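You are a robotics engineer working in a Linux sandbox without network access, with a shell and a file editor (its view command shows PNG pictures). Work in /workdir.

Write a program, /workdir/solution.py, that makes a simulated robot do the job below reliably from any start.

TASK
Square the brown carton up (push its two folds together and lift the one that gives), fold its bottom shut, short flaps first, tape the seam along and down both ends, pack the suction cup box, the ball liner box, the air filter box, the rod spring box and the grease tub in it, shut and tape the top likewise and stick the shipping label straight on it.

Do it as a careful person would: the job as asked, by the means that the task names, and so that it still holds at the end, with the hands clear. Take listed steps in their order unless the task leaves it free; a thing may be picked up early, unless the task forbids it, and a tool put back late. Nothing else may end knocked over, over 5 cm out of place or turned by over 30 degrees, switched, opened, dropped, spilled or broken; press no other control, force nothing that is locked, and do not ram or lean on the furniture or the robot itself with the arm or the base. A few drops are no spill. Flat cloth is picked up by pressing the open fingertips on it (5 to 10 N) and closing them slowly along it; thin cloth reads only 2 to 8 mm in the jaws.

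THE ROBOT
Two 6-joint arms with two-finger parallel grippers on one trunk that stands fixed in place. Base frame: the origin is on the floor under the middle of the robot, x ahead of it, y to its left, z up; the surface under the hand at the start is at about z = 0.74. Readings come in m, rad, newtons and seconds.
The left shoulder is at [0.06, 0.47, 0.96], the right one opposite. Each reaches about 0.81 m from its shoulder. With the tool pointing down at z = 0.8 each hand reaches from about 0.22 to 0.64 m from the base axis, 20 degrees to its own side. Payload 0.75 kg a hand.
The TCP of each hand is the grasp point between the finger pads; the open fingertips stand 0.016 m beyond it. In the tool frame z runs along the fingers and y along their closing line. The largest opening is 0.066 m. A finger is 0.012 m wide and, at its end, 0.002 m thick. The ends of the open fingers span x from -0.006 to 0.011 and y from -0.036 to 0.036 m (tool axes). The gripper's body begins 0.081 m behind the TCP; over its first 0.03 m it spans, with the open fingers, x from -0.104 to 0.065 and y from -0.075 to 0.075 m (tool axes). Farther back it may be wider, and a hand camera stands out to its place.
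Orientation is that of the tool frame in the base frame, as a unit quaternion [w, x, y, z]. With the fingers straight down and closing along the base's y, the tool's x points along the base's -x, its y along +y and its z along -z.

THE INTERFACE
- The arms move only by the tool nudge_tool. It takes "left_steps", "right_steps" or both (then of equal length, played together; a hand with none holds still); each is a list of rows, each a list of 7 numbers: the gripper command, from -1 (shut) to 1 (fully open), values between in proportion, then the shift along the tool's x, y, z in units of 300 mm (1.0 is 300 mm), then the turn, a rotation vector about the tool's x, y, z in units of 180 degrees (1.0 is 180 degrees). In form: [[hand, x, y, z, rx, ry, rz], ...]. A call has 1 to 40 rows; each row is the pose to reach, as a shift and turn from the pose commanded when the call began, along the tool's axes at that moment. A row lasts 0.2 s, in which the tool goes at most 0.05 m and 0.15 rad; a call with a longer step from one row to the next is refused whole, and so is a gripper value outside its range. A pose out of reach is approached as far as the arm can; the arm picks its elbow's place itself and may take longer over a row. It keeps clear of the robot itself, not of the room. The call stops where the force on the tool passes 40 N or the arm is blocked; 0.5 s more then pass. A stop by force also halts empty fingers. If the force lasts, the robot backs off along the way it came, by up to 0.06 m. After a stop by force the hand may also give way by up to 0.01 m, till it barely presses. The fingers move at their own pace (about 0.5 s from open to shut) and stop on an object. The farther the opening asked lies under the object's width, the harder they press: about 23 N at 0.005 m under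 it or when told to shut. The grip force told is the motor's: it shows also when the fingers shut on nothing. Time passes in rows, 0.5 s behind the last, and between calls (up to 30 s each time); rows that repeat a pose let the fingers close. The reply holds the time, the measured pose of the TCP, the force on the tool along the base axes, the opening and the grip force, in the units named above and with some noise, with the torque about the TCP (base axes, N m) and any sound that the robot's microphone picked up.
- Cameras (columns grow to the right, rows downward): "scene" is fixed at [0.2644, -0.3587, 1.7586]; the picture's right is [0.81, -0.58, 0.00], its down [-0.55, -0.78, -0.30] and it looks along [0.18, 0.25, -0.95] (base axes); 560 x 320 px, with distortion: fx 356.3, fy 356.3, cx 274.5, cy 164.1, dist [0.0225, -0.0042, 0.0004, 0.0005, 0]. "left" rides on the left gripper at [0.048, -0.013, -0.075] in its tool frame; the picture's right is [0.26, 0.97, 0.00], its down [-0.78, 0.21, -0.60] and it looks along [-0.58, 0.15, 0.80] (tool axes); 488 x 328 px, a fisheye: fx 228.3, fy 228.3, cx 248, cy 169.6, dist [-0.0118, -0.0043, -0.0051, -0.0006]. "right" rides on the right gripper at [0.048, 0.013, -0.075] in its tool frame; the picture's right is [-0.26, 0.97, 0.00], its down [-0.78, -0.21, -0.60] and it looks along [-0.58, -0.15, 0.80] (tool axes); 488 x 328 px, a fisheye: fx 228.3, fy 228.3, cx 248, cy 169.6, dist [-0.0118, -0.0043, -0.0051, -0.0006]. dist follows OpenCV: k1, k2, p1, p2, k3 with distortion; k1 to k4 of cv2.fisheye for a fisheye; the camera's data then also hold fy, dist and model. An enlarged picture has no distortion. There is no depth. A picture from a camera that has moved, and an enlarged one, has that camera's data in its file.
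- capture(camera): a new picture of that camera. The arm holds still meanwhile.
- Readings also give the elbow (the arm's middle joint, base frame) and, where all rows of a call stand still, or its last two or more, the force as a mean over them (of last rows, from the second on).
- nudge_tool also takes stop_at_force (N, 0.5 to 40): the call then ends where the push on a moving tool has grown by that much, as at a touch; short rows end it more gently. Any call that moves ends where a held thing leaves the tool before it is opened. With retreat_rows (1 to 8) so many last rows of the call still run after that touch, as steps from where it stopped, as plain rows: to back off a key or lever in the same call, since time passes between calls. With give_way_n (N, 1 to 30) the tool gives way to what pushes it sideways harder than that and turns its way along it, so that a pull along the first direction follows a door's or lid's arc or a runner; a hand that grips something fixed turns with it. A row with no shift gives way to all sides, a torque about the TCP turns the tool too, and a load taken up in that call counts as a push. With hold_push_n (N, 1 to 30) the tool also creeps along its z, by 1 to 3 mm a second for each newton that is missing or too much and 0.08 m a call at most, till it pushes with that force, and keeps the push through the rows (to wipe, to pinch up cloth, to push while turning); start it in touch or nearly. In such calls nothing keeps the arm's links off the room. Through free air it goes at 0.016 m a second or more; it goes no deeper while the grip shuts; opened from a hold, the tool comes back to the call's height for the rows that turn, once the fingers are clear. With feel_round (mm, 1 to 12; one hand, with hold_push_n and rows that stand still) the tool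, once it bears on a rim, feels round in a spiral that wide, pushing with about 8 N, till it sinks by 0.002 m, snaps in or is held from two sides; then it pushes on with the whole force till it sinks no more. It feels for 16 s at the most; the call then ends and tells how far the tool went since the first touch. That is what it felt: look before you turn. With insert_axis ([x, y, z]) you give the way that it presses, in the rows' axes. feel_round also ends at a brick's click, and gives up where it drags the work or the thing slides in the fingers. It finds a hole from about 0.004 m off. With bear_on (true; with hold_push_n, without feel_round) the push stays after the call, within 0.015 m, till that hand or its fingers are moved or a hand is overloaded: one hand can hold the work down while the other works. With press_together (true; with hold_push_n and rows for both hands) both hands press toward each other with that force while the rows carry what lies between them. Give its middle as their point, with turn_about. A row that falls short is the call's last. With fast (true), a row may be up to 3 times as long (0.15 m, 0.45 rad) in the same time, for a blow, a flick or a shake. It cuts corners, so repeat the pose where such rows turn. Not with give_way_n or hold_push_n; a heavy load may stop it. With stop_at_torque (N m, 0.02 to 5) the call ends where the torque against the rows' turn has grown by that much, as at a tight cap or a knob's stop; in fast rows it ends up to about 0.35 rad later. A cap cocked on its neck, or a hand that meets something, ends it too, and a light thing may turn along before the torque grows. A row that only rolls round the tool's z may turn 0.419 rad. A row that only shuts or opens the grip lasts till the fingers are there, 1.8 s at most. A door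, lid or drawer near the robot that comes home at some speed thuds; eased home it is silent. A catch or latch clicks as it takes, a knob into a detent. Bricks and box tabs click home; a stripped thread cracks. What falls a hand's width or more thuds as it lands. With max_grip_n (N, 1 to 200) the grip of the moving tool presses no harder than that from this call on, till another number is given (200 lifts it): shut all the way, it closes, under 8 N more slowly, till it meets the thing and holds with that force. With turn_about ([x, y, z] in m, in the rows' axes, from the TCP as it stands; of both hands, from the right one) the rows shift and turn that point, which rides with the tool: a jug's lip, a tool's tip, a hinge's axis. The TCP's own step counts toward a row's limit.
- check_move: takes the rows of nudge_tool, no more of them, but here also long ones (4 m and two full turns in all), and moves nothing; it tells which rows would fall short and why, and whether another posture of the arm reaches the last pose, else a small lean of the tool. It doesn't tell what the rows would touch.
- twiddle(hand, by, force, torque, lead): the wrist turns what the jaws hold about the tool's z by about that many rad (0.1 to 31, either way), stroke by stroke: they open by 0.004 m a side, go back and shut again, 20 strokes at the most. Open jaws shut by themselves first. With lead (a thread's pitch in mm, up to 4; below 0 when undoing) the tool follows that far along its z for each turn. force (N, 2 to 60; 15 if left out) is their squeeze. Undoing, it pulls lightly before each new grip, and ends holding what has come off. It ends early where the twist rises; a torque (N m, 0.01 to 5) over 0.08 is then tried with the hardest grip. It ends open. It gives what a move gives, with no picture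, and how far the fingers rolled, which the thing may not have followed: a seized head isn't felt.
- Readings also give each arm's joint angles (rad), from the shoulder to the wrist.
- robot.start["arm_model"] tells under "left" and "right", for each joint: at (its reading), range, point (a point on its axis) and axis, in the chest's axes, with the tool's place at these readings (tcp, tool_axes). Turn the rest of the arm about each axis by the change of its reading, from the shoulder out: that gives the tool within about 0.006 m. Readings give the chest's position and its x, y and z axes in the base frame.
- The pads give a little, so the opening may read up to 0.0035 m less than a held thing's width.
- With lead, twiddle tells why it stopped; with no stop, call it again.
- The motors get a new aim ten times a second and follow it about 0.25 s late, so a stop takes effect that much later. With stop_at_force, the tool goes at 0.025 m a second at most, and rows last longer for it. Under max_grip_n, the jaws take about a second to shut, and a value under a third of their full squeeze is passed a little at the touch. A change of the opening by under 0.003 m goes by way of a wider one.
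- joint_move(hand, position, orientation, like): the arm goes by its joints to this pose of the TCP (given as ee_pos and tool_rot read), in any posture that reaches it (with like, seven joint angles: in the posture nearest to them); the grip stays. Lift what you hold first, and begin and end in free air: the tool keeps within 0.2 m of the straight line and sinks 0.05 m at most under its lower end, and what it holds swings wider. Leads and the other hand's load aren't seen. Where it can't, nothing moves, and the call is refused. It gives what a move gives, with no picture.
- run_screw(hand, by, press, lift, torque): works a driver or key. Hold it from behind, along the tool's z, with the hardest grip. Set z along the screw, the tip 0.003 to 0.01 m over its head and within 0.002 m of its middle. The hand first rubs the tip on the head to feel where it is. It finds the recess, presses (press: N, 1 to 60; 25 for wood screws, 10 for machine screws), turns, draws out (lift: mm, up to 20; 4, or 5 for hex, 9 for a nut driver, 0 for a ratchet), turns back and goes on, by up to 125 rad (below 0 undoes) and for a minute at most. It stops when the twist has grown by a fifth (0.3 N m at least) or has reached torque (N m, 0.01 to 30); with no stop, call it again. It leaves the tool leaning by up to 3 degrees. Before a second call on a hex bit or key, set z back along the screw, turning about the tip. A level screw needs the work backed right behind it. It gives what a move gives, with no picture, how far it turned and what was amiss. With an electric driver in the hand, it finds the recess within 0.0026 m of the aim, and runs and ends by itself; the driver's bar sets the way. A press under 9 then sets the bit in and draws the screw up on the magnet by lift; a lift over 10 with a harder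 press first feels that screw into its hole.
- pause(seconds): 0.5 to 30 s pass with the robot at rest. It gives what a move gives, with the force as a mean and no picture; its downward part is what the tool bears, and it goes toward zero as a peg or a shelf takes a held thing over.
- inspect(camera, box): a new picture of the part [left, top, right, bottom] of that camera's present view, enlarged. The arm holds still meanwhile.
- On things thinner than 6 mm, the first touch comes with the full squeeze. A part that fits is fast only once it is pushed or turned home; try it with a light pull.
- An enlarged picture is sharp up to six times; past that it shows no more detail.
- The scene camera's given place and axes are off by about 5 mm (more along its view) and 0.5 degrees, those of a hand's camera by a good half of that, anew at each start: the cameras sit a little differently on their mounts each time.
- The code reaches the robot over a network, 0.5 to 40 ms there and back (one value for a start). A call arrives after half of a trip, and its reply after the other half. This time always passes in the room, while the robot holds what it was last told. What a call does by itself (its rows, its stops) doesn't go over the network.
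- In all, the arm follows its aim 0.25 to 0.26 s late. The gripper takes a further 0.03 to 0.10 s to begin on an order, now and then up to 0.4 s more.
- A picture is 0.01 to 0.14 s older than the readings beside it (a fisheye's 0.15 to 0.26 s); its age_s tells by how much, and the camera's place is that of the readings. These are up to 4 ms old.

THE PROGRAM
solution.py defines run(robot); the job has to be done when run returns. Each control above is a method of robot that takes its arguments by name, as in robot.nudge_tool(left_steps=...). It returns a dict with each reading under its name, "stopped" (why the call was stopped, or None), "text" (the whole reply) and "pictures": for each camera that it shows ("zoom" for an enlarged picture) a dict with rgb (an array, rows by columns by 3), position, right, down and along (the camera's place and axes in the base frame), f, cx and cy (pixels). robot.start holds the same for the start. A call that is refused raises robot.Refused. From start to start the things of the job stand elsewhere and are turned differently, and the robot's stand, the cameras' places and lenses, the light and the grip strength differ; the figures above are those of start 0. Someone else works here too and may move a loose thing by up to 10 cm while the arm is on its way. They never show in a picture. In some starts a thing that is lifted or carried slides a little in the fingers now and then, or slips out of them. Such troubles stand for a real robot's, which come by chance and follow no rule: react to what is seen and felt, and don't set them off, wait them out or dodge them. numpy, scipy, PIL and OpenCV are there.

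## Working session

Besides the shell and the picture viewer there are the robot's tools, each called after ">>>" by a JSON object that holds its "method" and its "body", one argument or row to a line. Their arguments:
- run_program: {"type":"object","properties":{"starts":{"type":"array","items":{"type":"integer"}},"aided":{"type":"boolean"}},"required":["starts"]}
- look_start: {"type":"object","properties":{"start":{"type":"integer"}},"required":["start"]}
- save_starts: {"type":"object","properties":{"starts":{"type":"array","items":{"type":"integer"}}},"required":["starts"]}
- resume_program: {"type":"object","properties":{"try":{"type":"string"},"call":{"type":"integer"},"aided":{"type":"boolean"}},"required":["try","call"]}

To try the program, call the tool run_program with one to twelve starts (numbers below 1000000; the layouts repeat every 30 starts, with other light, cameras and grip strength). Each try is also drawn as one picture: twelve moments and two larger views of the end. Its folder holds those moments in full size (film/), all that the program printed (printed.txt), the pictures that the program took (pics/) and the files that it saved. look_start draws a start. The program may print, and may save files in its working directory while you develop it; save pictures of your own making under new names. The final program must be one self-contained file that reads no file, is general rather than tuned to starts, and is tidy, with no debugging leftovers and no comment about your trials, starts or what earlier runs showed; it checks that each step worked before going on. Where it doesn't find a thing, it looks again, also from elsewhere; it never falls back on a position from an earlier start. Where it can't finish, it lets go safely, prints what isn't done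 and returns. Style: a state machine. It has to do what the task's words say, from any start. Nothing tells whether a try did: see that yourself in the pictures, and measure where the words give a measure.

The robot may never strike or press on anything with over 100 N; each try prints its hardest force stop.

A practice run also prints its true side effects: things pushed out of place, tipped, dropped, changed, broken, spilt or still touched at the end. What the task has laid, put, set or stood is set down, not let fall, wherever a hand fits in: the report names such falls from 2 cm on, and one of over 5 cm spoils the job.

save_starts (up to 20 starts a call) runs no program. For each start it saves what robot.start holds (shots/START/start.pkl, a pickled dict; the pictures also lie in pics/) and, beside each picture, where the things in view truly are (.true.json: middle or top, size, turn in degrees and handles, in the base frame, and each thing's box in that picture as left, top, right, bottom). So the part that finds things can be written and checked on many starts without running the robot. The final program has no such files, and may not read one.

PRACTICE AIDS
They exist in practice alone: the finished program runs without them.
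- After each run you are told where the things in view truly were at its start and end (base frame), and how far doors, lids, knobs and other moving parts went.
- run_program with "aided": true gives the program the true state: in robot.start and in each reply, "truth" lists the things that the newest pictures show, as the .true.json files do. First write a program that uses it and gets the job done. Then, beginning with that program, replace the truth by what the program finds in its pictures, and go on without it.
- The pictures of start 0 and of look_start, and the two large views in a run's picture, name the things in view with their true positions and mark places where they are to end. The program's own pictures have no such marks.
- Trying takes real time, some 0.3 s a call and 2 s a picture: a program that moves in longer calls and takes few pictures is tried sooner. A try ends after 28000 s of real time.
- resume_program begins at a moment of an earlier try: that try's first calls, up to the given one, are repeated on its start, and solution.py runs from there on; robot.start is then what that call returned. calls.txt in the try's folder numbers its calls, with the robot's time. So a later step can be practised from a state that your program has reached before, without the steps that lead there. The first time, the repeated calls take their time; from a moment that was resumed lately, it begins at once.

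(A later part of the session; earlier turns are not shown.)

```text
truly, at the start (base frame, m): suction cup box middle [0.352, 0.022, 0.76], turned -161.0 degrees; brown carton inside top [0.423, -0.151, 0.823], turned -93.0 degrees; ball liner box middle [0.389, 0.171, 0.755], turned 101.0 degrees; air filter box middle [0.515, 0.061, 0.76], turned -104.0 degrees; rod spring box middle [0.554, 0.131, 0.754], turned -87.0 degrees; grease tub middle [0.638, -0.081, 0.759], turned -45.0 degrees; shipping label middle [0.643, 0.126, 0.815], turned -83.0 degrees; brown carton left bottom flap middle [0.382, -0.113, 0.748], turned to 0.0 degrees (shut 90.0, open 0.0); brown carton front bottom flap middle [0.376, -0.148, 0.742], turned to 0.0 degrees (shut 90.0, open 0.0); brown carton back bottom flap middle [0.368, -0.308, 0.751], turned to 0.0 degrees (shut 90.0, open 0.0); brown carton left wall middle [0.469, -0.118, 0.748], turned to 2.0 degrees (shut 90.0, open 0.0); brown carton back wall middle [0.46, -0.313, 0.751], turned to 178.0 degrees (shut 90.0, open 0.0); brown carton left top flap middle [0.556, -0.122, 0.748], turned to 0.0 degrees (shut 90.0, open 0.0); brown carton front top flap middle [0.559, -0.157, 0.742], turned to 0.0 degrees (shut 90.0, open 0.0); brown carton back top flap middle [0.551, -0.317, 0.751], turned to 0.0 degrees (shut 90.0, open 0.0); folded teal t-shirt middle [0.436, 0.36, 0.791], turned -90.0 degrees
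truly, at the end (base frame, m): brown carton middle [0.489, -0.089, 0.792], turned -42.0 degrees; shipping label middle [0.476, -0.128, 0.845], turned -131.0 degrees; folded teal t-shirt middle [0.436, 0.36, 0.791], turned -90.0 degrees; folded teal t-shirt middle [0.437, 0.355, 0.771], turned -89.0 degrees; folded teal t-shirt middle [0.435, 0.362, 0.75], turned -91.0 degrees; brown carton back top flap middle [0.412, -0.185, 0.843], turned to 90.0 degrees (shut 90.0, open 0.0); brown carton back wall middle [0.384, -0.215, 0.792], turned to 92.1 degrees (shut 90.0, open 0.0); brown carton right top flap middle [0.493, -0.204, 0.839], turned to 90.0 degrees (shut 90.0, open 0.0); brown carton right wall middle [0.524, -0.23, 0.792], turned to 87.9 degrees (shut 90.0, open 0.0); red tape gun middle [0.589, -0.491, 0.769], turned 6.0 degrees; brown carton front top flap middle [0.462, -0.12, 0.843], turned to 90.3 degrees (shut 90.0, open 0.0); brown carton left top flap middle [0.381, -0.1, 0.839], turned to 90.0 degrees (shut 90.0, open 0.0)
truly, parts that move: brown carton left bottom flap turns from 90 (shut) to 0 (open) degrees: 0 at the start, 0 to 126.6 on the way, 89.7 at the end; brown carton front bottom flap turns from 90 (shut) to 0 (open) degrees: 0 at the start, -1.2 to 90.3 on the way, 90 at the end; brown carton back bottom flap turns from 90 (shut) to 0 (open) degrees: 0 at the start, 0 to 90.3 on the way, 90 at the end; brown carton left wall turns from 90 (shut) to 0 (open) degrees: 2 at the start, 2 to 135 on the way, 87.9 at the end; brown carton back wall turns from 90 (shut) to 0 (open) degrees: 178 at the start, 45 to 178 on the way, 92.1 at the end; brown carton left top flap turns from 90 (shut) to 0 (open) degrees: 0 at the start, 0 to 126.1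 on the way, 90 at the end; brown carton front top flap turns from 90 (shut) to 0 (open) degrees: 0 at the start, -115 to 90.3 on the way, 90.3 at the end; brown carton back top flap turns from 90 (shut) to 0 (open) degrees: 0 at the start, -130.6 to 90.3 on the way, 90 at the end

start 27: the program ran to its end; ended at 5 s after 12 calls; force stops 0; side effects: none; picture: runs/073_start27/film.png
truly, at the start (base frame, m): brown carton middle [0.462, -0.109, 0.742], turned -74.0 degrees; suction cup box middle [0.348, 0.071, 0.76], turned 2.0 degrees; brown carton inside top [0.42, -0.122, 0.823], turned -74.0 degrees; ball liner box middle [0.314, 0.177, 0.755], turned -60.0 degrees; air filter box middle [0.411, 0.16, 0.76], turned -168.0 degrees; rod spring box middle [0.438, 0.074, 0.754], turned -117.0 degrees; grease tub middle [0.491, 0.184, 0.759], turned -53.0 degrees; shipping label middle [0.598, 0.128, 0.815], turned -83.0 degrees; folded teal t-shirt middle [0.386, 0.36, 0.791], turned -90.0 degrees; folded teal t-shirt middle [0.387, 0.355, 0.771], turned -89.0 degrees; folded teal t-shirt middle [0.385, 0.362, 0.75], turned -91.0 degrees; brown carton left bottom flap middle [0.369, -0.1, 0.748], turned to 0.0 degrees (shut 90.0, open 0.0); brown carton front bottom flap middle [0.375, -0.135, 0.742], turned to 0.0 degrees (shut 90.0, open 0.0); label feeder middle [0.624, 0.131, 0.777], turned -83.0 degrees; brown carton left wall middle [0.453, -0.075, 0.748], turned to 2.0 degrees (shut 90.0, open 0.0); brown carton back bottom flap middle [0.42, -0.288, 0.751], turned to 0.0 degrees (shut 90.0, open 0.0)
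truly, at the end (base frame, m): brown carton middle [0.462, -0.109, 0.742], turned -74.0 degrees; suction cup box middle [0.348, 0.071, 0.76], turned 2.0 degrees; brown carton inside top [0.42, -0.122, 0.823], turned -74.0 degrees; ball liner box middle [0.314, 0.177, 0.755], turned -60.0 degrees; air filter box middle [0.411, 0.16, 0.76], turned -168.0 degrees; rod spring box middle [0.438, 0.074, 0.754], turned -117.0 degrees; grease tub middle [0.491, 0.184, 0.759], turned -53.0 degrees; shipping label middle [0.598, 0.128, 0.815], turned -83.0 degrees; folded teal t-shirt middle [0.386, 0.36, 0.791], turned -90.0 degrees; folded teal t-shirt middle [0.387, 0.355, 0.771], turned -89.0 degrees; red tape gun middle [0.464, -0.494, 0.769], turned 22.0 degrees; brown carton back bottom flap middle [0.42, -0.288, 0.751], turned to 0.0 degrees (shut 90.0, open 0.0); brown carton back wall middle [0.508, -0.263, 0.751], turned to 178.0 degrees (shut 90.0, open 0.0); grey cloth tray middle [0.645, 0.37, 0.752], turned -90.0 degrees
truly, parts that move: brown carton left bottom flap turns from 90 (shut) to 0 (open) degrees: 0 at the start, 0 to 0 on the way, 0 at the end; brown carton front bottom flap turns from 90 (shut) to 0 (open) degrees: 0 at the start, 0 to 0 on the way, 0 at the end; brown carton left wall turns from 90 (shut) to 0 (open) degrees: 2 at the start, 2 to 2 on the way, 2 at the end; brown carton back bottom flap turns from 90 (shut) to 0 (open) degrees: 0 at the start, 0 to 0 on the way, 0 at the end; brown carton back wall turns from 90 (shut) to 0 (open) degrees: 178 at the start, 178 to 178 on the way, 178 at the end

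start 28: the program ran to its end; ended at 1177 s after 710 calls; force stops 0; side effects: none; picture: runs/073_start28/film.png
truly, at the start (base frame, m): brown carton middle [0.395, -0.101, 0.742], turned -77.0 degrees; suction cup box middle [0.334, 0.075, 0.76], turned -107.0 degrees; brown carton inside top [0.351, -0.111, 0.823], turned -77.0 degrees; ball liner box middle [0.337, 0.171, 0.755], turned -95.0 degrees; air filter box middle [0.557, 0.226, 0.76], turned 4.0 degrees; rod spring box middle [0.445, 0.143, 0.754], turned -144.0 degrees; grease tub middle [0.552, 0.124, 0.759], turned 179.0 degrees; shipping label middle [0.657, 0.146, 0.815], turned -126.0 degrees; brown carton left bottom flap middle [0.302, -0.087, 0.748], turned to 0.0 degrees (shut 90.0, open 0.0); brown carton front bottom flap middle [0.306, -0.122, 0.742], turned to 0.0 degrees (shut 90.0, open 0.0); brown carton left wall middle [0.387, -0.067, 0.748], turned to 2.0 degrees (shut 90.0, open 0.0); brown carton back bottom flap middle [0.342, -0.277, 0.751], turned to 0.0 degrees (shut 90.0, open 0.0); brown carton back wall middle [0.431, -0.257, 0.751], turned to 178.0 degrees (shut 90.0, open 0.0); brown carton left top flap middle [0.472, -0.047, 0.748], turned to 0.0 degrees (shut 90.0, open 0.0); brown carton front top flap middle [0.484, -0.08, 0.742], turned to 0.0 degrees (shut 90.0, open 0.0); brown carton back top flap middle [0.52, -0.236, 0.751], turned to 0.0 degrees (shut 90.0, open 0.0)
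truly, at the end (base frame, m): brown carton middle [0.482, -0.072, 0.792], turned -34.0 degrees; shipping label middle [0.473, -0.113, 0.845], turned -124.0 degrees; folded teal t-shirt middle [0.436, 0.41, 0.791], turned -90.0 degrees; folded teal t-shirt middle [0.437, 0.405, 0.771], turned -89.0 degrees; red tape gun middle [0.505, -0.435, 0.769], turned 16.0 degrees; brown carton back top flap middle [0.418, -0.177, 0.843], turned to 89.6 degrees (shut 90.0, open 0.0); brown carton back wall middle [0.395, -0.211, 0.792], turned to 92.0 degrees (shut 90.0, open 0.0); brown carton right top flap middle [0.501, -0.185, 0.839], turned to 90.0 degrees (shut 90.0, open 0.0); brown carton right wall middle [0.535, -0.207, 0.792], turned to 88.0 degrees (shut 90.0, open 0.0); brown carton left top flap middle [0.376, -0.098, 0.839], turned to 90.0 degrees (shut 90.0, open 0.0); brown carton front top flap middle [0.459, -0.106, 0.843], turned to 90.3 degrees (shut 90.0, open 0.0)
truly, parts that move: brown carton left bottom flap turns from 90 (shut) to 0 (open) degrees: 0 at the start, 0 to 126.6 on the way, 89.7 at the end; brown carton front bottom flap turns from 90 (shut) to 0 (open) degrees: 0 at the start, -1.3 to 90.3 on the way, 90 at the end; brown carton left wall turns from 90 (shut) to 0 (open) degrees: 2 at the start, 2 to 135 on the way, 88 at the end; brown carton back bottom flap turns from 90 (shut) to 0 (open) degrees: 0 at the start, 0 to 90.3 on the way, 90 at the end; brown carton back wall turns from 90 (shut) to 0 (open) degrees: 178 at the start, 45 to 178 on the way, 92 at the end; brown carton left top flap turns from 90 (shut) to 0 (open) degrees: 0 at the start, -0.5 to 125.9 on the way, 90 at the end; brown carton front top flap turns from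 90 (shut) to 0 (open) degrees: 0 at the start, -113.2 to 90.3 on the way, 90.3 at the end; brown carton back top flap turns from 90 (shut) to 0 (open) degrees: 0 at the start, -132.4 to 90.3 on the way, 89.6 at the end

start 29: the program ran to its end; ended at 1120 s after 675 calls; force stops 0; side effects: none; picture: runs/073_start29/film.png
truly, at the start (base frame, m): brown carton middle [0.483, -0.093, 0.742], turned -91.0 degrees; suction cup box middle [0.331, 0.086, 0.76], turned -44.0 degrees; brown carton inside top [0.439, -0.092, 0.823], turned -91.0 degrees; ball liner box middle [0.325, 0.202, 0.755], turned -66.0 degrees; air filter box middle [0.504, 0.139, 0.76], turned -52.0 degrees; rod spring box middle [0.557, 0.232, 0.754], turned -171.0 degrees; grease tub middle [0.403, 0.184, 0.759], turned 91.0 degrees; shipping label middle [0.673, 0.114, 0.815], turned -65.0 degrees; brown carton left bottom flap middle [0.397, -0.056, 0.748], turned to 0.0 degrees (shut 90.0, open 0.0); brown carton front bottom flap middle [0.392, -0.091, 0.742], turned to 0.0 degrees (shut 90.0, open 0.0); folded teal t-shirt middle [0.436, 0.41, 0.791], turned -90.0 degrees; folded teal t-shirt middle [0.437, 0.405, 0.771], turned -89.0 degrees; brown carton left wall middle [0.484, -0.058, 0.748], turned to 2.0 degrees (shut 90.0, open 0.0); brown carton back bottom flap middle [0.388, -0.251, 0.751], turned to 0.0 degrees (shut 90.0, open 0.0); folded teal t-shirt middle [0.435, 0.412, 0.75], turned -91.0 degrees; brown carton back wall middle [0.479, -0.253, 0.751], turned to 178.0 degrees (shut 90.0, open 0.0)
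truly, at the end (base frame, m): brown carton middle [0.483, -0.074, 0.792], turned -34.0 degrees; shipping label middle [0.466, -0.113, 0.845], turned -123.0 degrees; folded teal t-shirt middle [0.436, 0.41, 0.791], turned -90.0 degrees; folded teal t-shirt middle [0.437, 0.405, 0.771], turned -89.0 degrees; folded teal t-shirt middle [0.435, 0.412, 0.75], turned -91.0 degrees; red tape gun middle [0.518, -0.469, 0.769], turned 11.0 degrees; brown carton back top flap middle [0.42, -0.179, 0.843], turned to 89.9 degrees (shut 90.0, open 0.0); brown carton back wall middle [0.397, -0.213, 0.792], turned to 92.4 degrees (shut 90.0, open 0.0); brown carton right top flap middle [0.502, -0.187, 0.839], turned to 90.0 degrees (shut 90.0, open 0.0); brown carton right wall middle [0.537, -0.209, 0.792], turned to 87.6 degrees (shut 90.0, open 0.0); brown carton left top flap middle [0.378, -0.099, 0.839], turned to 90.0 degrees (shut 90.0, open 0.0); brown carton front top flap middle [0.461, -0.107, 0.843], turned to 90.3 degrees (shut 90.0, open 0.0)
truly, parts that move: brown carton left bottom flap turns from 90 (shut) to 0 (open) degrees: 0 at the start, 0 to 126.7 on the way, 89.7 at the end; brown carton front bottom flap turns from 90 (shut) to 0 (open) degrees: 0 at the start, -1.3 to 90.3 on the way, 90 at the end; brown carton left wall turns from 90 (shut) to 0 (open) degrees: 2 at the start, 2 to 135 on the way, 87.6 at the end; brown carton back bottom flap turns from 90 (shut) to 0 (open) degrees: 0 at the start, -0.7 to 90.3 on the way, 90 at the end; brown carton back wall turns from 90 (shut) to 0 (open) degrees: 178 at the start, 45 to 178 on the way, 92.4 at the end; brown carton left top flap turns from 90 (shut) to 0 (open) degrees: 0 at the start,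 0 to 125.9 on the way, 90 at the end; brown carton front top flap turns from 90 (shut) to 0 (open) degrees: 0 at the start, -115.4 to 90.3 on the way, 90.3 at the end; brown carton back top flap turns from 90 (shut) to 0 (open) degrees: 0 at the start, -131 to 90.3 on the way, 89.9 at the end

start 18: the program ran to its end; ended at 315 s after 232 calls; force stops 0; side effects: none; picture: runs/073_start18/film.png
truly, at the start (base frame, m): suction cup box middle [0.331, 0.119, 0.76], turned -119.0 degrees; brown carton inside top [0.423, -0.113, 0.823], turned -88.0 degrees; ball liner box middle [0.482, 0.217, 0.755], turned 37.0 degrees; air filter box middle [0.539, 0.122, 0.76], turned -66.0 degrees; rod spring box middle [0.444, 0.125, 0.754], turned 83.0 degrees; grease tub middle [0.388, 0.22, 0.759], turned -143.0 degrees; shipping label middle [0.662, 0.149, 0.815], turned -67.0 degrees; brown carton left bottom flap middle [0.379, -0.08, 0.748], turned to 0.0 degrees (shut 90.0, open 0.0); brown carton front bottom flap middle [0.377, -0.115, 0.742], turned to 0.0 degrees (shut 90.0, open 0.0); brown carton left wall middle [0.467, -0.077, 0.748], turned to 2.0 degrees (shut 90.0, open 0.0); folded teal t-shirt middle [0.436, 0.41, 0.791], turned -90.0 degrees; folded teal t-shirt middle [0.437, 0.405, 0.771], turned -89.0 degrees; brown carton back bottom flap middle [0.383, -0.275, 0.751], turned to 0.0 degrees (shut 90.0, open 0.0); folded teal t-shirt middle [0.435, 0.412, 0.75], turned -91.0 degrees; brown carton left top flap middle [0.554, -0.073, 0.748], turned to 0.0 degrees (shut 90.0, open 0.0); brown carton back wall middle [0.474, -0.271, 0.751], turned to 178.0 degrees (shut 90.0, open 0.0)
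truly, at the end (base frame, m): suction cup box middle [0.331, 0.119, 0.76], turned -119.0 degrees; brown carton inside top [0.408, -0.111, 0.823], turned -84.0 degrees; ball liner box middle [0.482, 0.217, 0.755], turned 37.0 degrees; air filter box middle [0.539, 0.122, 0.76], turned -66.0 degrees; rod spring box middle [0.444, 0.125, 0.754], turned 83.0 degrees; grease tub middle [0.388, 0.22, 0.759], turned -143.0 degrees; shipping label middle [0.662, 0.149, 0.815], turned -67.0 degrees; folded teal t-shirt middle [0.436, 0.41, 0.791], turned -90.0 degrees; folded teal t-shirt middle [0.437, 0.405, 0.771], turned -89.0 degrees; folded teal t-shirt middle [0.435, 0.412, 0.75], turned -91.0 degrees; red tape gun middle [0.511, -0.51, 0.769], turned 15.0 degrees; brown carton back bottom flap middle [0.38, -0.275, 0.751], turned to 0.4 degrees (shut 90.0, open 0.0); brown carton back wall middle [0.47, -0.264, 0.751], turned to 178.0 degrees (shut 90.0, open 0.0)
truly, parts that move: brown carton left bottom flap turns from 90 (shut) to 0 (open) degrees: 0 at the start, 0 to 0.1 on the way, 0.1 at the end; brown carton front bottom flap turns from 90 (shut) to 0 (open) degrees: 0 at the start, 0 to 0.1 on the way, 0.1 at the end; brown carton left wall turns from 90 (shut) to 0 (open) degrees: 2 at the start, 2 to 2 on the way, 2 at the end; brown carton back bottom flap turns from 90 (shut) to 0 (open) degrees: 0 at the start, 0 to 0.4 on the way, 0.4 at the end; brown carton left top flap turns from 90 (shut) to 0 (open) degrees: 0 at the start, 0 to 0.1 on the way, 0.1 at the end; brown carton back wall turns from 90 (shut) to 0 (open) degrees: 178 at the start, 178 to 178 on the way, 178 at the end; brown carton front top flap turns from 90 (shut) to 0 (open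) degrees: 0 at the start, 0 to 0.1 on the way, 0 at the end; brown carton back top flap turns from 90 (shut) to 0 (open) degrees: 0 at the start, 0 to 0.4 on the way, 0.4 at the end

start 39: the program ran to its end; ended at 1193 s after 735 calls; force stops 0; side effects: none; picture: runs/073_start39/film.png
truly, at the start (base frame, m): brown carton middle [0.41, -0.095, 0.742], turned -90.0 degrees; suction cup box middle [0.324, 0.103, 0.76], turned -176.0 degrees; brown carton inside top [0.365, -0.095, 0.823], turned -90.0 degrees; ball liner box middle [0.295, 0.19, 0.755], turned -90.0 degrees; air filter box middle [0.44, 0.096, 0.76], turned 127.0 degrees; rod spring box middle [0.471, 0.218, 0.754], turned 67.0 degrees; grease tub middle [0.386, 0.185, 0.759], turned -86.0 degrees; shipping label middle [0.59, 0.14, 0.815], turned -90.0 degrees; brown carton left bottom flap middle [0.323, -0.06, 0.748], turned to 0.0 degrees (shut 90.0, open 0.0); brown carton front bottom flap middle [0.319, -0.095, 0.742], turned to 0.0 degrees (shut 90.0, open 0.0); brown carton left wall middle [0.41, -0.06, 0.748], turned to 2.0 degrees (shut 90.0, open 0.0); brown carton back bottom flap middle [0.319, -0.255, 0.751], turned to 0.0 degrees (shut 90.0, open 0.0); brown carton back wall middle [0.41, -0.255, 0.751], turned to 178.0 degrees (shut 90.0, open 0.0); brown carton left top flap middle [0.497, -0.06, 0.748], turned to 0.0 degrees (shut 90.0, open 0.0); brown carton front top flap middle [0.501, -0.095, 0.742], turned to 0.0 degrees (shut 90.0, open 0.0); folded teal t-shirt middle [0.386, 0.41, 0.791], turned -90.0 degrees
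truly, at the end (base frame, m): brown carton middle [0.489, -0.068, 0.792], turned -33.0 degrees; shipping label middle [0.478, -0.112, 0.845], turned -122.0 degrees; folded teal t-shirt middle [0.386, 0.41, 0.791], turned -90.0 degrees; folded teal t-shirt middle [0.387, 0.405, 0.771], turned -89.0 degrees; red tape gun middle [0.455, -0.485, 0.769], turned 12.0 degrees; brown carton back top flap middle [0.428, -0.175, 0.843], turned to 89.8 degrees (shut 90.0, open 0.0); brown carton back wall middle [0.406, -0.209, 0.792], turned to 92.4 degrees (shut 90.0, open 0.0); brown carton right top flap middle [0.51, -0.181, 0.839], turned to 90.0 degrees (shut 90.0, open 0.0); brown carton left top flap middle [0.384, -0.096, 0.839], turned to 90.0 degrees (shut 90.0, open 0.0); brown carton right wall middle [0.545, -0.202, 0.792], turned to 87.6 degrees (shut 90.0, open 0.0); grey cloth tray middle [0.645, 0.42, 0.752], turned -90.0 degrees; brown carton front top flap middle [0.467, -0.102, 0.843], turned to 90.3 degrees (shut 90.0, open 0.0)
truly, parts that move: brown carton left bottom flap turns from 90 (shut) to 0 (open) degrees: 0 at the start, 0 to 126.8 on the way, 89.7 at the end; brown carton front bottom flap turns from 90 (shut) to 0 (open) degrees: 0 at the start, -1.2 to 90.3 on the way, 90 at the end; brown carton left wall turns from 90 (shut) to 0 (open) degrees: 2 at the start, 2 to 135 on the way, 87.6 at the end; brown carton back bottom flap turns from 90 (shut) to 0 (open) degrees: 0 at the start, 0 to 90.3 on the way, 90 at the end; brown carton back wall turns from 90 (shut) to 0 (open) degrees: 178 at the start, 45 to 178 on the way, 92.4 at the end; brown carton left top flap turns from 90 (shut) to 0 (open) degrees: 0 at the start, 0 to 125.8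 on the way, 90 at the end; brown carton front top flap turns from 90 (shut) to 0 (open) degrees: 0 at the start, -110 to 90.3 on the way, 90.3 at the end; brown carton back top flap turns from 90 (shut) to 0 (open) degrees: 0 at the start, -133.7 to 90.3 on the way, 89.8 at the end

start 40: the program ran to its end; ended at 338 s after 236 calls; force stops 0; side effects: none; picture: runs/073_start40/film.png
truly, at the start (base frame, m): brown carton middle [0.429, -0.11, 0.742], turned -93.0 degrees; suction cup box middle [0.354, 0.104, 0.76], turned -36.0 degrees; brown carton inside top [0.384, -0.107, 0.823], turned -93.0 degrees; ball liner box middle [0.363, 0.23, 0.755], turned -82.0 degrees; air filter box middle [0.46, 0.201, 0.76], turned -13.0 degrees; rod spring box middle [0.446, 0.106, 0.754], turned -164.0 degrees; grease tub middle [0.546, 0.118, 0.759], turned 150.0 degrees; shipping label middle [0.66, 0.182, 0.815], turned -94.0 degrees; brown carton left bottom flap middle [0.344, -0.07, 0.748], turned to 0.0 degrees (shut 90.0, open 0.0); brown carton front bottom flap middle [0.338, -0.104, 0.742], turned to 0.0 degrees (shut 90.0, open 0.0); brown carton left wall middle [0.431, -0.075, 0.748], turned to 2.0 degrees (shut 90.0, open 0.0); brown carton back bottom flap middle [0.328, -0.264, 0.751], turned to 0.0 degrees (shut 90.0, open 0.0); brown carton back wall middle [0.419, -0.269, 0.751], turned to 178.0 degrees (shut 90.0, open 0.0); folded teal t-shirt middle [0.436, 0.41, 0.791], turned -90.0 degrees; brown carton left top flap middle [0.518, -0.08, 0.748], turned to 0.0 degrees (shut 90.0, open 0.0); brown carton front top flap middle [0.52, -0.115, 0.742], turned to 0.0 degrees (shut 90.0, open 0.0)
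truly, at the end (base frame, m): brown carton middle [0.336, -0.216, 0.871], turned -32.0 degrees; suction cup box middle [0.354, 0.104, 0.76], turned -36.0 degrees; brown carton inside top [0.38, -0.147, 0.916], turned -32.0 degrees; ball liner box middle [0.363, 0.23, 0.755], turned -82.0 degrees; air filter box middle [0.46, 0.201, 0.76], turned -13.0 degrees; rod spring box middle [0.446, 0.106, 0.754], turned -164.0 degrees; grease tub middle [0.546, 0.118, 0.759], turned 150.0 degrees; shipping label middle [0.66, 0.182, 0.815], turned -94.0 degrees; folded teal t-shirt middle [0.436, 0.41, 0.791], turned -90.0 degrees; folded teal t-shirt middle [0.437, 0.405, 0.771], turned -89.0 degrees; brown carton front bottom flap middle [0.353, -0.189, 0.947], turned to 52.8 degrees (shut 90.0, open 0.0); folded teal t-shirt middle [0.435, 0.412, 0.75], turned -91.0 degrees; brown carton right bottom flap middle [0.446, -0.188, 0.919], turned to 88.5 degrees (shut 90.0, open 0.0); brown carton right wall middle [0.48, -0.211, 0.871], turned to 88.4 degrees (shut 90.0, open 0.0); brown carton left bottom flap middle [0.317, -0.108, 0.919], turned to 88.5 degrees (shut 90.0, open 0.0); brown carton back bottom flap middle [0.41, -0.108, 0.947], turned to 53.1 degrees (shut 90.0, open 0.0)
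truly, parts that move: brown carton left bottom flap turns from 90 (shut) to 0 (open) degrees: 0 at the start, 0 to 126.5 on the way, 88.5 at the end; brown carton front bottom flap turns from 90 (shut) to 0 (open) degrees: 0 at the start, -1.1 to 90.3 on the way, 52.8 at the end; brown carton left wall turns from 90 (shut) to 0 (open) degrees: 2 at the start, 2 to 135 on the way, 88.4 at the end; brown carton back bottom flap turns from 90 (shut) to 0 (open) degrees: 0 at the start, 0 to 90.3 on the way, 53.1 at the end; brown carton back wall turns from 90 (shut) to 0 (open) degrees: 178 at the start, 45 to 178 on the way, 91.6 at the end; brown carton left top flap turns from 90 (shut) to 0 (open) degrees: 0 at the start, 0 to 0 on the way, -0 at the end; brown carton front top flap turns from 90 (shut) to 0 (open) degrees: 0 at the start, -0.3 to 4 on the way, 1.4 at the end; brown carton back top flap turns from 90 (shut) to 0 (open) degrees: 0 at the start, -1.5 to 3.8 on the way, -0 at the end

start 43: the program ran to its end; ended at 14 s after 17 calls; force stops 0; side effects: none; picture: runs/073_start43/film.png
truly, at the start (base frame, m): brown carton middle [0.389, -0.179, 0.742], turned -72.0 degrees; suction cup box middle [0.341, 0.102, 0.76], turned 13.0 degrees; brown carton inside top [0.347, -0.193, 0.823], turned -72.0 degrees; ball liner box middle [0.435, 0.176, 0.755], turned 127.0 degrees; air filter box middle [0.548, 0.158, 0.76], turned -81.0 degrees; rod spring box middle [0.531, 0.008, 0.754], turned -86.0 degrees; grease tub middle [0.506, 0.08, 0.759], turned -40.0 degrees; shipping label middle [0.651, 0.092, 0.815], turned -108.0 degrees; brown carton left bottom flap middle [0.295, -0.173, 0.748], turned to 0.0 degrees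 (shut 90.0, open 0.0); brown carton front bottom flap middle [0.302, -0.208, 0.742], turned to 0.0 degrees (shut 90.0, open 0.0); brown carton left wall middle [0.378, -0.145, 0.748], turned to 2.0 degrees (shut 90.0, open 0.0); brown carton left top flap middle [0.461, -0.118, 0.748], turned to 0.0 degrees (shut 90.0, open 0.0); brown carton front top flap middle [0.476, -0.15, 0.742], turned to 0.0 degrees (shut 90.0, open 0.0); brown carton back bottom flap middle [0.353, -0.359, 0.751], turned to 0.0 degrees (shut 90.0, open 0.0); brown carton back wall middle [0.44, -0.33, 0.751], turned to 178.0 degrees (shut 90.0, open 0.0); brown carton back top flap middle [0.526, -0.301, 0.751], turned to 0.0 degrees (shut 90.0, open 0.0)
truly, at the end (base frame, m): brown carton middle [0.389, -0.179, 0.742], turned -72.0 degrees; suction cup box middle [0.341, 0.102, 0.76], turned 13.0 degrees; brown carton inside top [0.347, -0.193, 0.823], turned -72.0 degrees; ball liner box middle [0.435, 0.176, 0.755], turned 127.0 degrees; air filter box middle [0.548, 0.158, 0.76], turned -81.0 degrees; rod spring box middle [0.531, 0.008, 0.754], turned -86.0 degrees; grease tub middle [0.506, 0.08, 0.759], turned -40.0 degrees; shipping label middle [0.651, 0.092, 0.815], turned -108.0 degrees; folded teal t-shirt middle [0.436, 0.36, 0.791], turned -90.0 degrees; folded teal t-shirt middle [0.437, 0.355, 0.771], turned -89.0 degrees; folded teal t-shirt middle [0.435, 0.362, 0.75], turned -91.0 degrees; brown carton back bottom flap middle [0.353, -0.359, 0.751], turned to 0.0 degrees (shut 90.0, open 0.0); brown carton back wall middle [0.44, -0.33, 0.751], turned to 178.0 degrees (shut 90.0, open 0.0); red tape gun middle [0.525, -0.497, 0.769], turned 7.0 degrees; brown carton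 back top flap middle [0.526, -0.301, 0.751], turned to 0.0 degrees (shut 90.0, open 0.0); brown carton front bottom flap middle [0.302, -0.208, 0.742], turned to 0.0 degrees (shut 90.0, open 0.0)
truly, parts that move: brown carton left bottom flap turns from 90 (shut) to 0 (open) degrees: 0 at the start, 0 to 0 on the way, 0 at the end; brown carton front bottom flap turns from 90 (shut) to 0 (open) degrees: 0 at the start, 0 to 0 on the way, 0 at the end; brown carton left wall turns from 90 (shut) to 0 (open) degrees: 2 at the start, 2 to 2 on the way, 2 at the end; brown carton left top flap turns from 90 (shut) to 0 (open) degrees: 0 at the start, 0 to 0 on the way, 0 at the end; brown carton front top flap turns from 90 (shut) to 0 (open) degrees: 0 at the start, 0 to 0 on the way, 0 at the end; brown carton back bottom flap turns from 90 (shut) to 0 (open) degrees: 0 at the start, 0 to 0 on the way, 0 at the end; brown carton back wall turns from 90 (shut) to 0 (open) degrees: 178 at the start, 178 to 178 on the way, 178 at the end; brown carton back top flap turns from 90 (shut) to 0 (open) degrees: 0 at the start, 0 to 0 on the way, 0 at the end

start 47: the program ran to its end; ended at 1325 s after 765 calls; force stops 0; side effects: none; picture: runs/073_start47/film.png
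truly, at the start (base frame, m): brown carton middle [0.471, -0.125, 0.742], turned -80.0 degrees; suction cup box middle [0.314, 0.095, 0.76], turned -101.0 degrees; brown carton inside top [0.428, -0.133, 0.823], turned -80.0 degrees; ball liner box middle [0.412, 0.084, 0.755], turned 23.0 degrees; air filter box middle [0.549, 0.162, 0.76], turned 61.0 degrees; rod spring box middle [0.459, 0.162, 0.754], turned 80.0 degrees; grease tub middle [0.364, 0.203, 0.759], turned -139.0 degrees; shipping label middle [0.69, 0.141, 0.815], turned -112.0 degrees; brown carton left bottom flap middle [0.379, -0.106, 0.748], turned to 0.0 degrees (shut 90.0, open 0.0); brown carton front bottom flap middle [0.382, -0.141, 0.742], turned to 0.0 degrees (shut 90.0, open 0.0); brown carton left wall middle [0.465, -0.09, 0.748], turned to 2.0 degrees (shut 90.0, open 0.0); folded teal t-shirt middle [0.436, 0.41, 0.791], turned -90.0 degrees; folded teal t-shirt middle [0.437, 0.405, 0.771], turned -89.0 degrees; folded teal t-shirt middle [0.435, 0.412, 0.75], turned -91.0 degrees; brown carton back bottom flap middle [0.41, -0.299, 0.751], turned to 0.0 degrees (shut 90.0, open 0.0); brown carton left top flap middle [0.551, -0.075, 0.748], turned to 0.0 degrees (shut 90.0, open 0.0)
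truly, at the end (base frame, m): brown carton middle [0.406, -0.033, 0.792], turned -34.0 degrees; shipping label middle [0.69, 0.141, 0.815], turned -112.0 degrees; folded teal t-shirt middle [0.436, 0.41, 0.791], turned -90.0 degrees; folded teal t-shirt middle [0.437, 0.405, 0.771], turned -89.0 degrees; folded teal t-shirt middle [0.435, 0.412, 0.75], turned -91.0 degrees; brown carton back top flap middle [0.342, -0.138, 0.843], turned to 89.5 degrees (shut 90.0, open 0.0); brown carton right top flap middle [0.425, -0.146, 0.839], turned to 89.9 degrees (shut 90.0, open 0.0); brown carton back wall middle [0.319, -0.172, 0.792], turned to 92.2 degrees (shut 90.0, open 0.0); red tape gun middle [0.586, -0.481, 0.769], turned 18.0 degrees; brown carton right wall middle [0.459, -0.168, 0.792], turned to 87.8 degrees (shut 90.0, open 0.0)
truly, parts that move: brown carton left bottom flap turns from 90 (shut) to 0 (open) degrees: 0 at the start, 0 to 126.5 on the way, 89.7 at the end; brown carton front bottom flap turns from 90 (shut) to 0 (open) degrees: 0 at the start, -1.4 to 90.3 on the way, 90 at the end; brown carton left wall turns from 90 (shut) to 0 (open) degrees: 2 at the start, 2 to 135 on the way, 87.8 at the end; brown carton back bottom flap turns from 90 (shut) to 0 (open) degrees: 0 at the start, -1.3 to 90.3 on the way, 90 at the end; brown carton left top flap turns from 90 (shut) to 0 (open) degrees: 0 at the start, 0 to 125.8 on the way, 89.9 at the end; brown carton front top flap turns from 90 (shut) to 0 (open) degrees: 0 at the start, -116.2 to 90.3 on the way, 90.2 at the end; brown carton back wall turns from 90 (shut) to 0 (open) degrees: 178 at the start, 45 to 178 on the way, 92.2 at the end; brown carton back top flap turns from 90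 (shut) to 0 (open) degrees: 0 at the start, -132.5 to 90.3 on the way, 89.5 at the end
```

```bash
cd /workdir; for d in runs/073_start*; do echo "## $d"; grep -v "^  \|^==" $d/out.txt | grep -v "^TRUE" | cut -c1-170| uniq -c; grep "ROLL\|TAPE" $d/out.txt | tr '\n' ' '; echo; done; cut -c1-200 tmp/o3 | grep -v "^   t "
```

```text
## runs/073_start18
      3 square_up: stopped in row 4 (right hand): the arm was blocked (hand on something outside); the commanded pose is now the measured one
      1 Not done: the job stopped at "square_up", at the carton's bottom with 0 goods packed.

## runs/073_start21
      1 pack: the rod spring box has been moved
      1 The carton is packed, taped and labelled.
  ROLL rrrrrrrrrrrrrrrrrrs   TAPE [47 46 44 40 37 32 29]   TAPE [72 68]   TAPE [30 27]   ROLL rrrrrrrrrrrrrrrrs   TAPE [50 47 44 43 39 36 31]   TAPE [66 60]   TAPE [10 43] 
## runs/073_start22
      2 check_tape: tape is missing along the seam of the bottom
      3 pack: there is no way to bring the rod spring box over
      1 Not done: tape is missing along the seam of the bottom; the job stopped at "pack", at the carton's top with 3 goods packed.
  ROLL rrrrsrsrsrrrs   TAPE [ 1 16  1  1  1  7  1]   TAPE [73 68]   TAPE [42 40]   ROLL rrrrrrrrrrrrrrrrrrs   TAPE [12 10  5  2  2  6  9]   TAPE [34 32]   TAPE [29 27]   ROLL    TAPE [13 11  7  4  2  6 10]   TAPE [38 36]   TAPE [26 28] 
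## runs/073_start25
      1 pack: the ball liner box has been moved
      2 pack: there is no way to bring the ball liner box over
      1 Not done: the job stopped at "pack", at the carton's top with 1 goods packed.
  ROLL rrrrrrrrrrrrrrrrs   TAPE [11  8  5  3  5  7 10]   TAPE [16 14]   TAPE [26 28] 
## runs/073_start26
      1 spread: a long flap did not stay out
      1 letting go: the left hand cannot reach [ 0.465 -0.005  1.077]
      1 pack: the right hand cannot reach [0.336 0.087 0.777]
      1 letting go: the left hand cannot reach [ 0.471 -0.008  1.077]
      1 letting go: the right hand cannot reach [0.32  0.086 0.915]
      1 pack: the air filter box has been moved
      1 pack: the rod spring box is not in the left hand
      1 check_tape: tape is missing along the seam and down the far end of the top
      1 The carton is packed, taped and labelled.
  ROLL rrrrrrrrrrrrrrrrrrs   TAPE [47 44 40 36 32 27 21]   TAPE [72 71]   TAPE [42 41]   ROLL    TAPE [ 0  1 97  5  6  1  0]   TAPE [3 4]   TAPE [1 0]   ROLL rrrrrrrrrrrrrs   TAPE [47 45 42 39 35 30 26]   TAPE [64 64]   TAPE [52 42] 
## runs/073_start27
      3 survey: the label is not to be seen
      1 Not done: the job stopped at "survey", at the carton's bottom with 0 goods packed.

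## runs/073_start28
      1 The carton is packed, taped and labelled.
  ROLL rrrrrrrrrrrrrrrrrs   TAPE [46 42 39 36 30 23 17]   TAPE [68 71]   TAPE [40 41]   ROLL rrrrrrrrrrrrrrrrs   TAPE [45 43 40 36 31 26 19]   TAPE [65 62]   TAPE [40 39] 
## runs/073_start29
      1 The carton is packed, taped and labelled.
  ROLL rrrrrrrrrrrrrrrrrrs   TAPE [25 19 14  9  7  9 11]   TAPE [69 70]   TAPE [41 42]   ROLL rrrrrrrrrrrrrrrrrs   TAPE [28 23 18 13  9  7  8]   TAPE [67 66]   TAPE [40 40] 
## runs/073_start39
      1 pack: the air filter box has been moved
      1 pack: the grease tub has been moved
      1 The carton is packed, taped and labelled.
  ROLL rrrrrrrrrrrrrrrrrrs   TAPE [48 44 42 40 37 32 26]   TAPE [76 71]   TAPE [34 38]   ROLL rrrrrrrrrrrrrrrs   TAPE [48 46 44 42 38 35 30]   TAPE [74 64]   TAPE [42 40] 
## runs/073_start40
      1 take_gun: stopped in row 14 (right hand): the held thing left the tool; the commanded pose is now the measured one
      1 letting go: the right hand cannot reach [ 0.634 -0.463  1.026]
      2 take_gun: the work is out of the right hand's reach
      1 Not done: the job stopped at "take_gun", at the carton's bottom with 0 goods packed.

## runs/073_start43
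      3 survey: the label is not to be seen
      1 Not done: the job stopped at "survey", at the carton's bottom with 0 goods packed.

## runs/073_start47
      1 check_tape: tape is missing down the near end of the top
      1 take_gun: stopped in row 11 (right hand): the held thing left the tool; the commanded pose is now the measured one
      1 check_tape: tape is missing down the near end of the top
      1 take_gun: the right hand cannot reach [ 0.668 -0.473  0.927]
      1 take_gun: the right hand cannot reach [ 0.668 -0.472  0.927]
      1 Not done: the job stopped at "take_gun", at the carton's top with 5 goods packed.
  ROLL rrrrrrrrrrrrrrrrrs   TAPE [18 13  9  7  8 12 13]   TAPE [77 74]   TAPE [52 44]   ROLL rrrrrrrrrrrrrrrs   TAPE [23 19 15 11  8  7  9]   TAPE [71  2]   TAPE [ 6 45]   ROLL rrrrrrrrrrrrs   TAPE [11  8  8  9 11 14 14]   TAPE [77  1]   TAPE [ 5 42] 
--- 0 The carton is packed, taped and labelled.
    take_labelT.feeder.l=3
--- 1 The carton is packed, taped and labelled.
    square_up.goods.l=-9 set_upright.goods.l=-1 take_labelT.feeder.l=3
--- 2 The carton is packed, taped and labelled.
    square_up.goods.l=-9
--- 3 The carton is packed, taped and labelled.
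    square_up.goods.l=-5 set_upright.goods.l=-1
--- 4 The carton is packed, taped and labelled.
    stand_up.gun.r=-5
--- 7 The carton is packed, taped and labelled.
--- 9 The carton is packed, taped and labelled.
    square_up.goods.l=-5 lay_on_side.goods.l=4 set_upright.goods.l=2
--- 10 The carton is packed, taped and labelled.
--- 11 The carton is packed, taped and labelled.
    lay_on_side.goods.l=3 set_upright.gun.r=-2 take_labelT.feeder.l=3
--- 12 The carton is packed, taped and labelled.
    take_labelT.feeder.l=3
--- 13 The carton is packed, taped and labelled.
    make_room.gun.r=2 square_up.goods.l=-4 set_upright.goods.l=-1
--- 14 The carton is packed, taped and labelled.
--- 15 The carton is packed, taped and labelled.
    square_up.goods.l=-6 set_upright.goods.l=0
--- 16 The carton is packed, taped and labelled.
    square_up.goods.l=-8
--- 17 The carton is packed, taped and labelled.
    square_up.gun.r=4 stand_up.gun.r=-2 set_upright.goods.l=-1
--- 18 The carton is packed, taped and labelled.
    square_up.goods.l=-9 take_labelT.feeder.l=3
--- 19 The carton is packed, taped and labelled.
    square_up.goods.l=-3
--- 20 The carton is packed, taped and labelled.
    square_up.goods.l=-8 set_upright.gun.r=-2
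--- 22 The carton is packed, taped and labelled.
    stand_up.gun.r=-6
--- 23 The carton is packed, taped and labelled.
    stand_up.gun.r=-7 take_labelT.feeder.l=3
--- 24 make_room: there is no place to open the carton
Not done: the job stopped at "make_room", at the carton's bottom with 0 goods packed.
--- 25 The carton is packed, taped and labelled.
    square_up.goods.l=-4
--- 26 The carton is packed, taped and labelled.
--- 27 The carton is packed, taped and labelled.
    square_up.goods.l=-8 stand_up.gun.r=-5 set_upright.goods.l=-1
--- 28 The carton is packed, taped and labelled.
    square_up.gun.r=3 stand_up.gun.r=-1 set_upright.gun.r=0
--- 29 The carton is packed, taped and labelled.
    square_up.goods.l=0 set_upright.goods.l=-1 take_labelT.feeder.l=3
```

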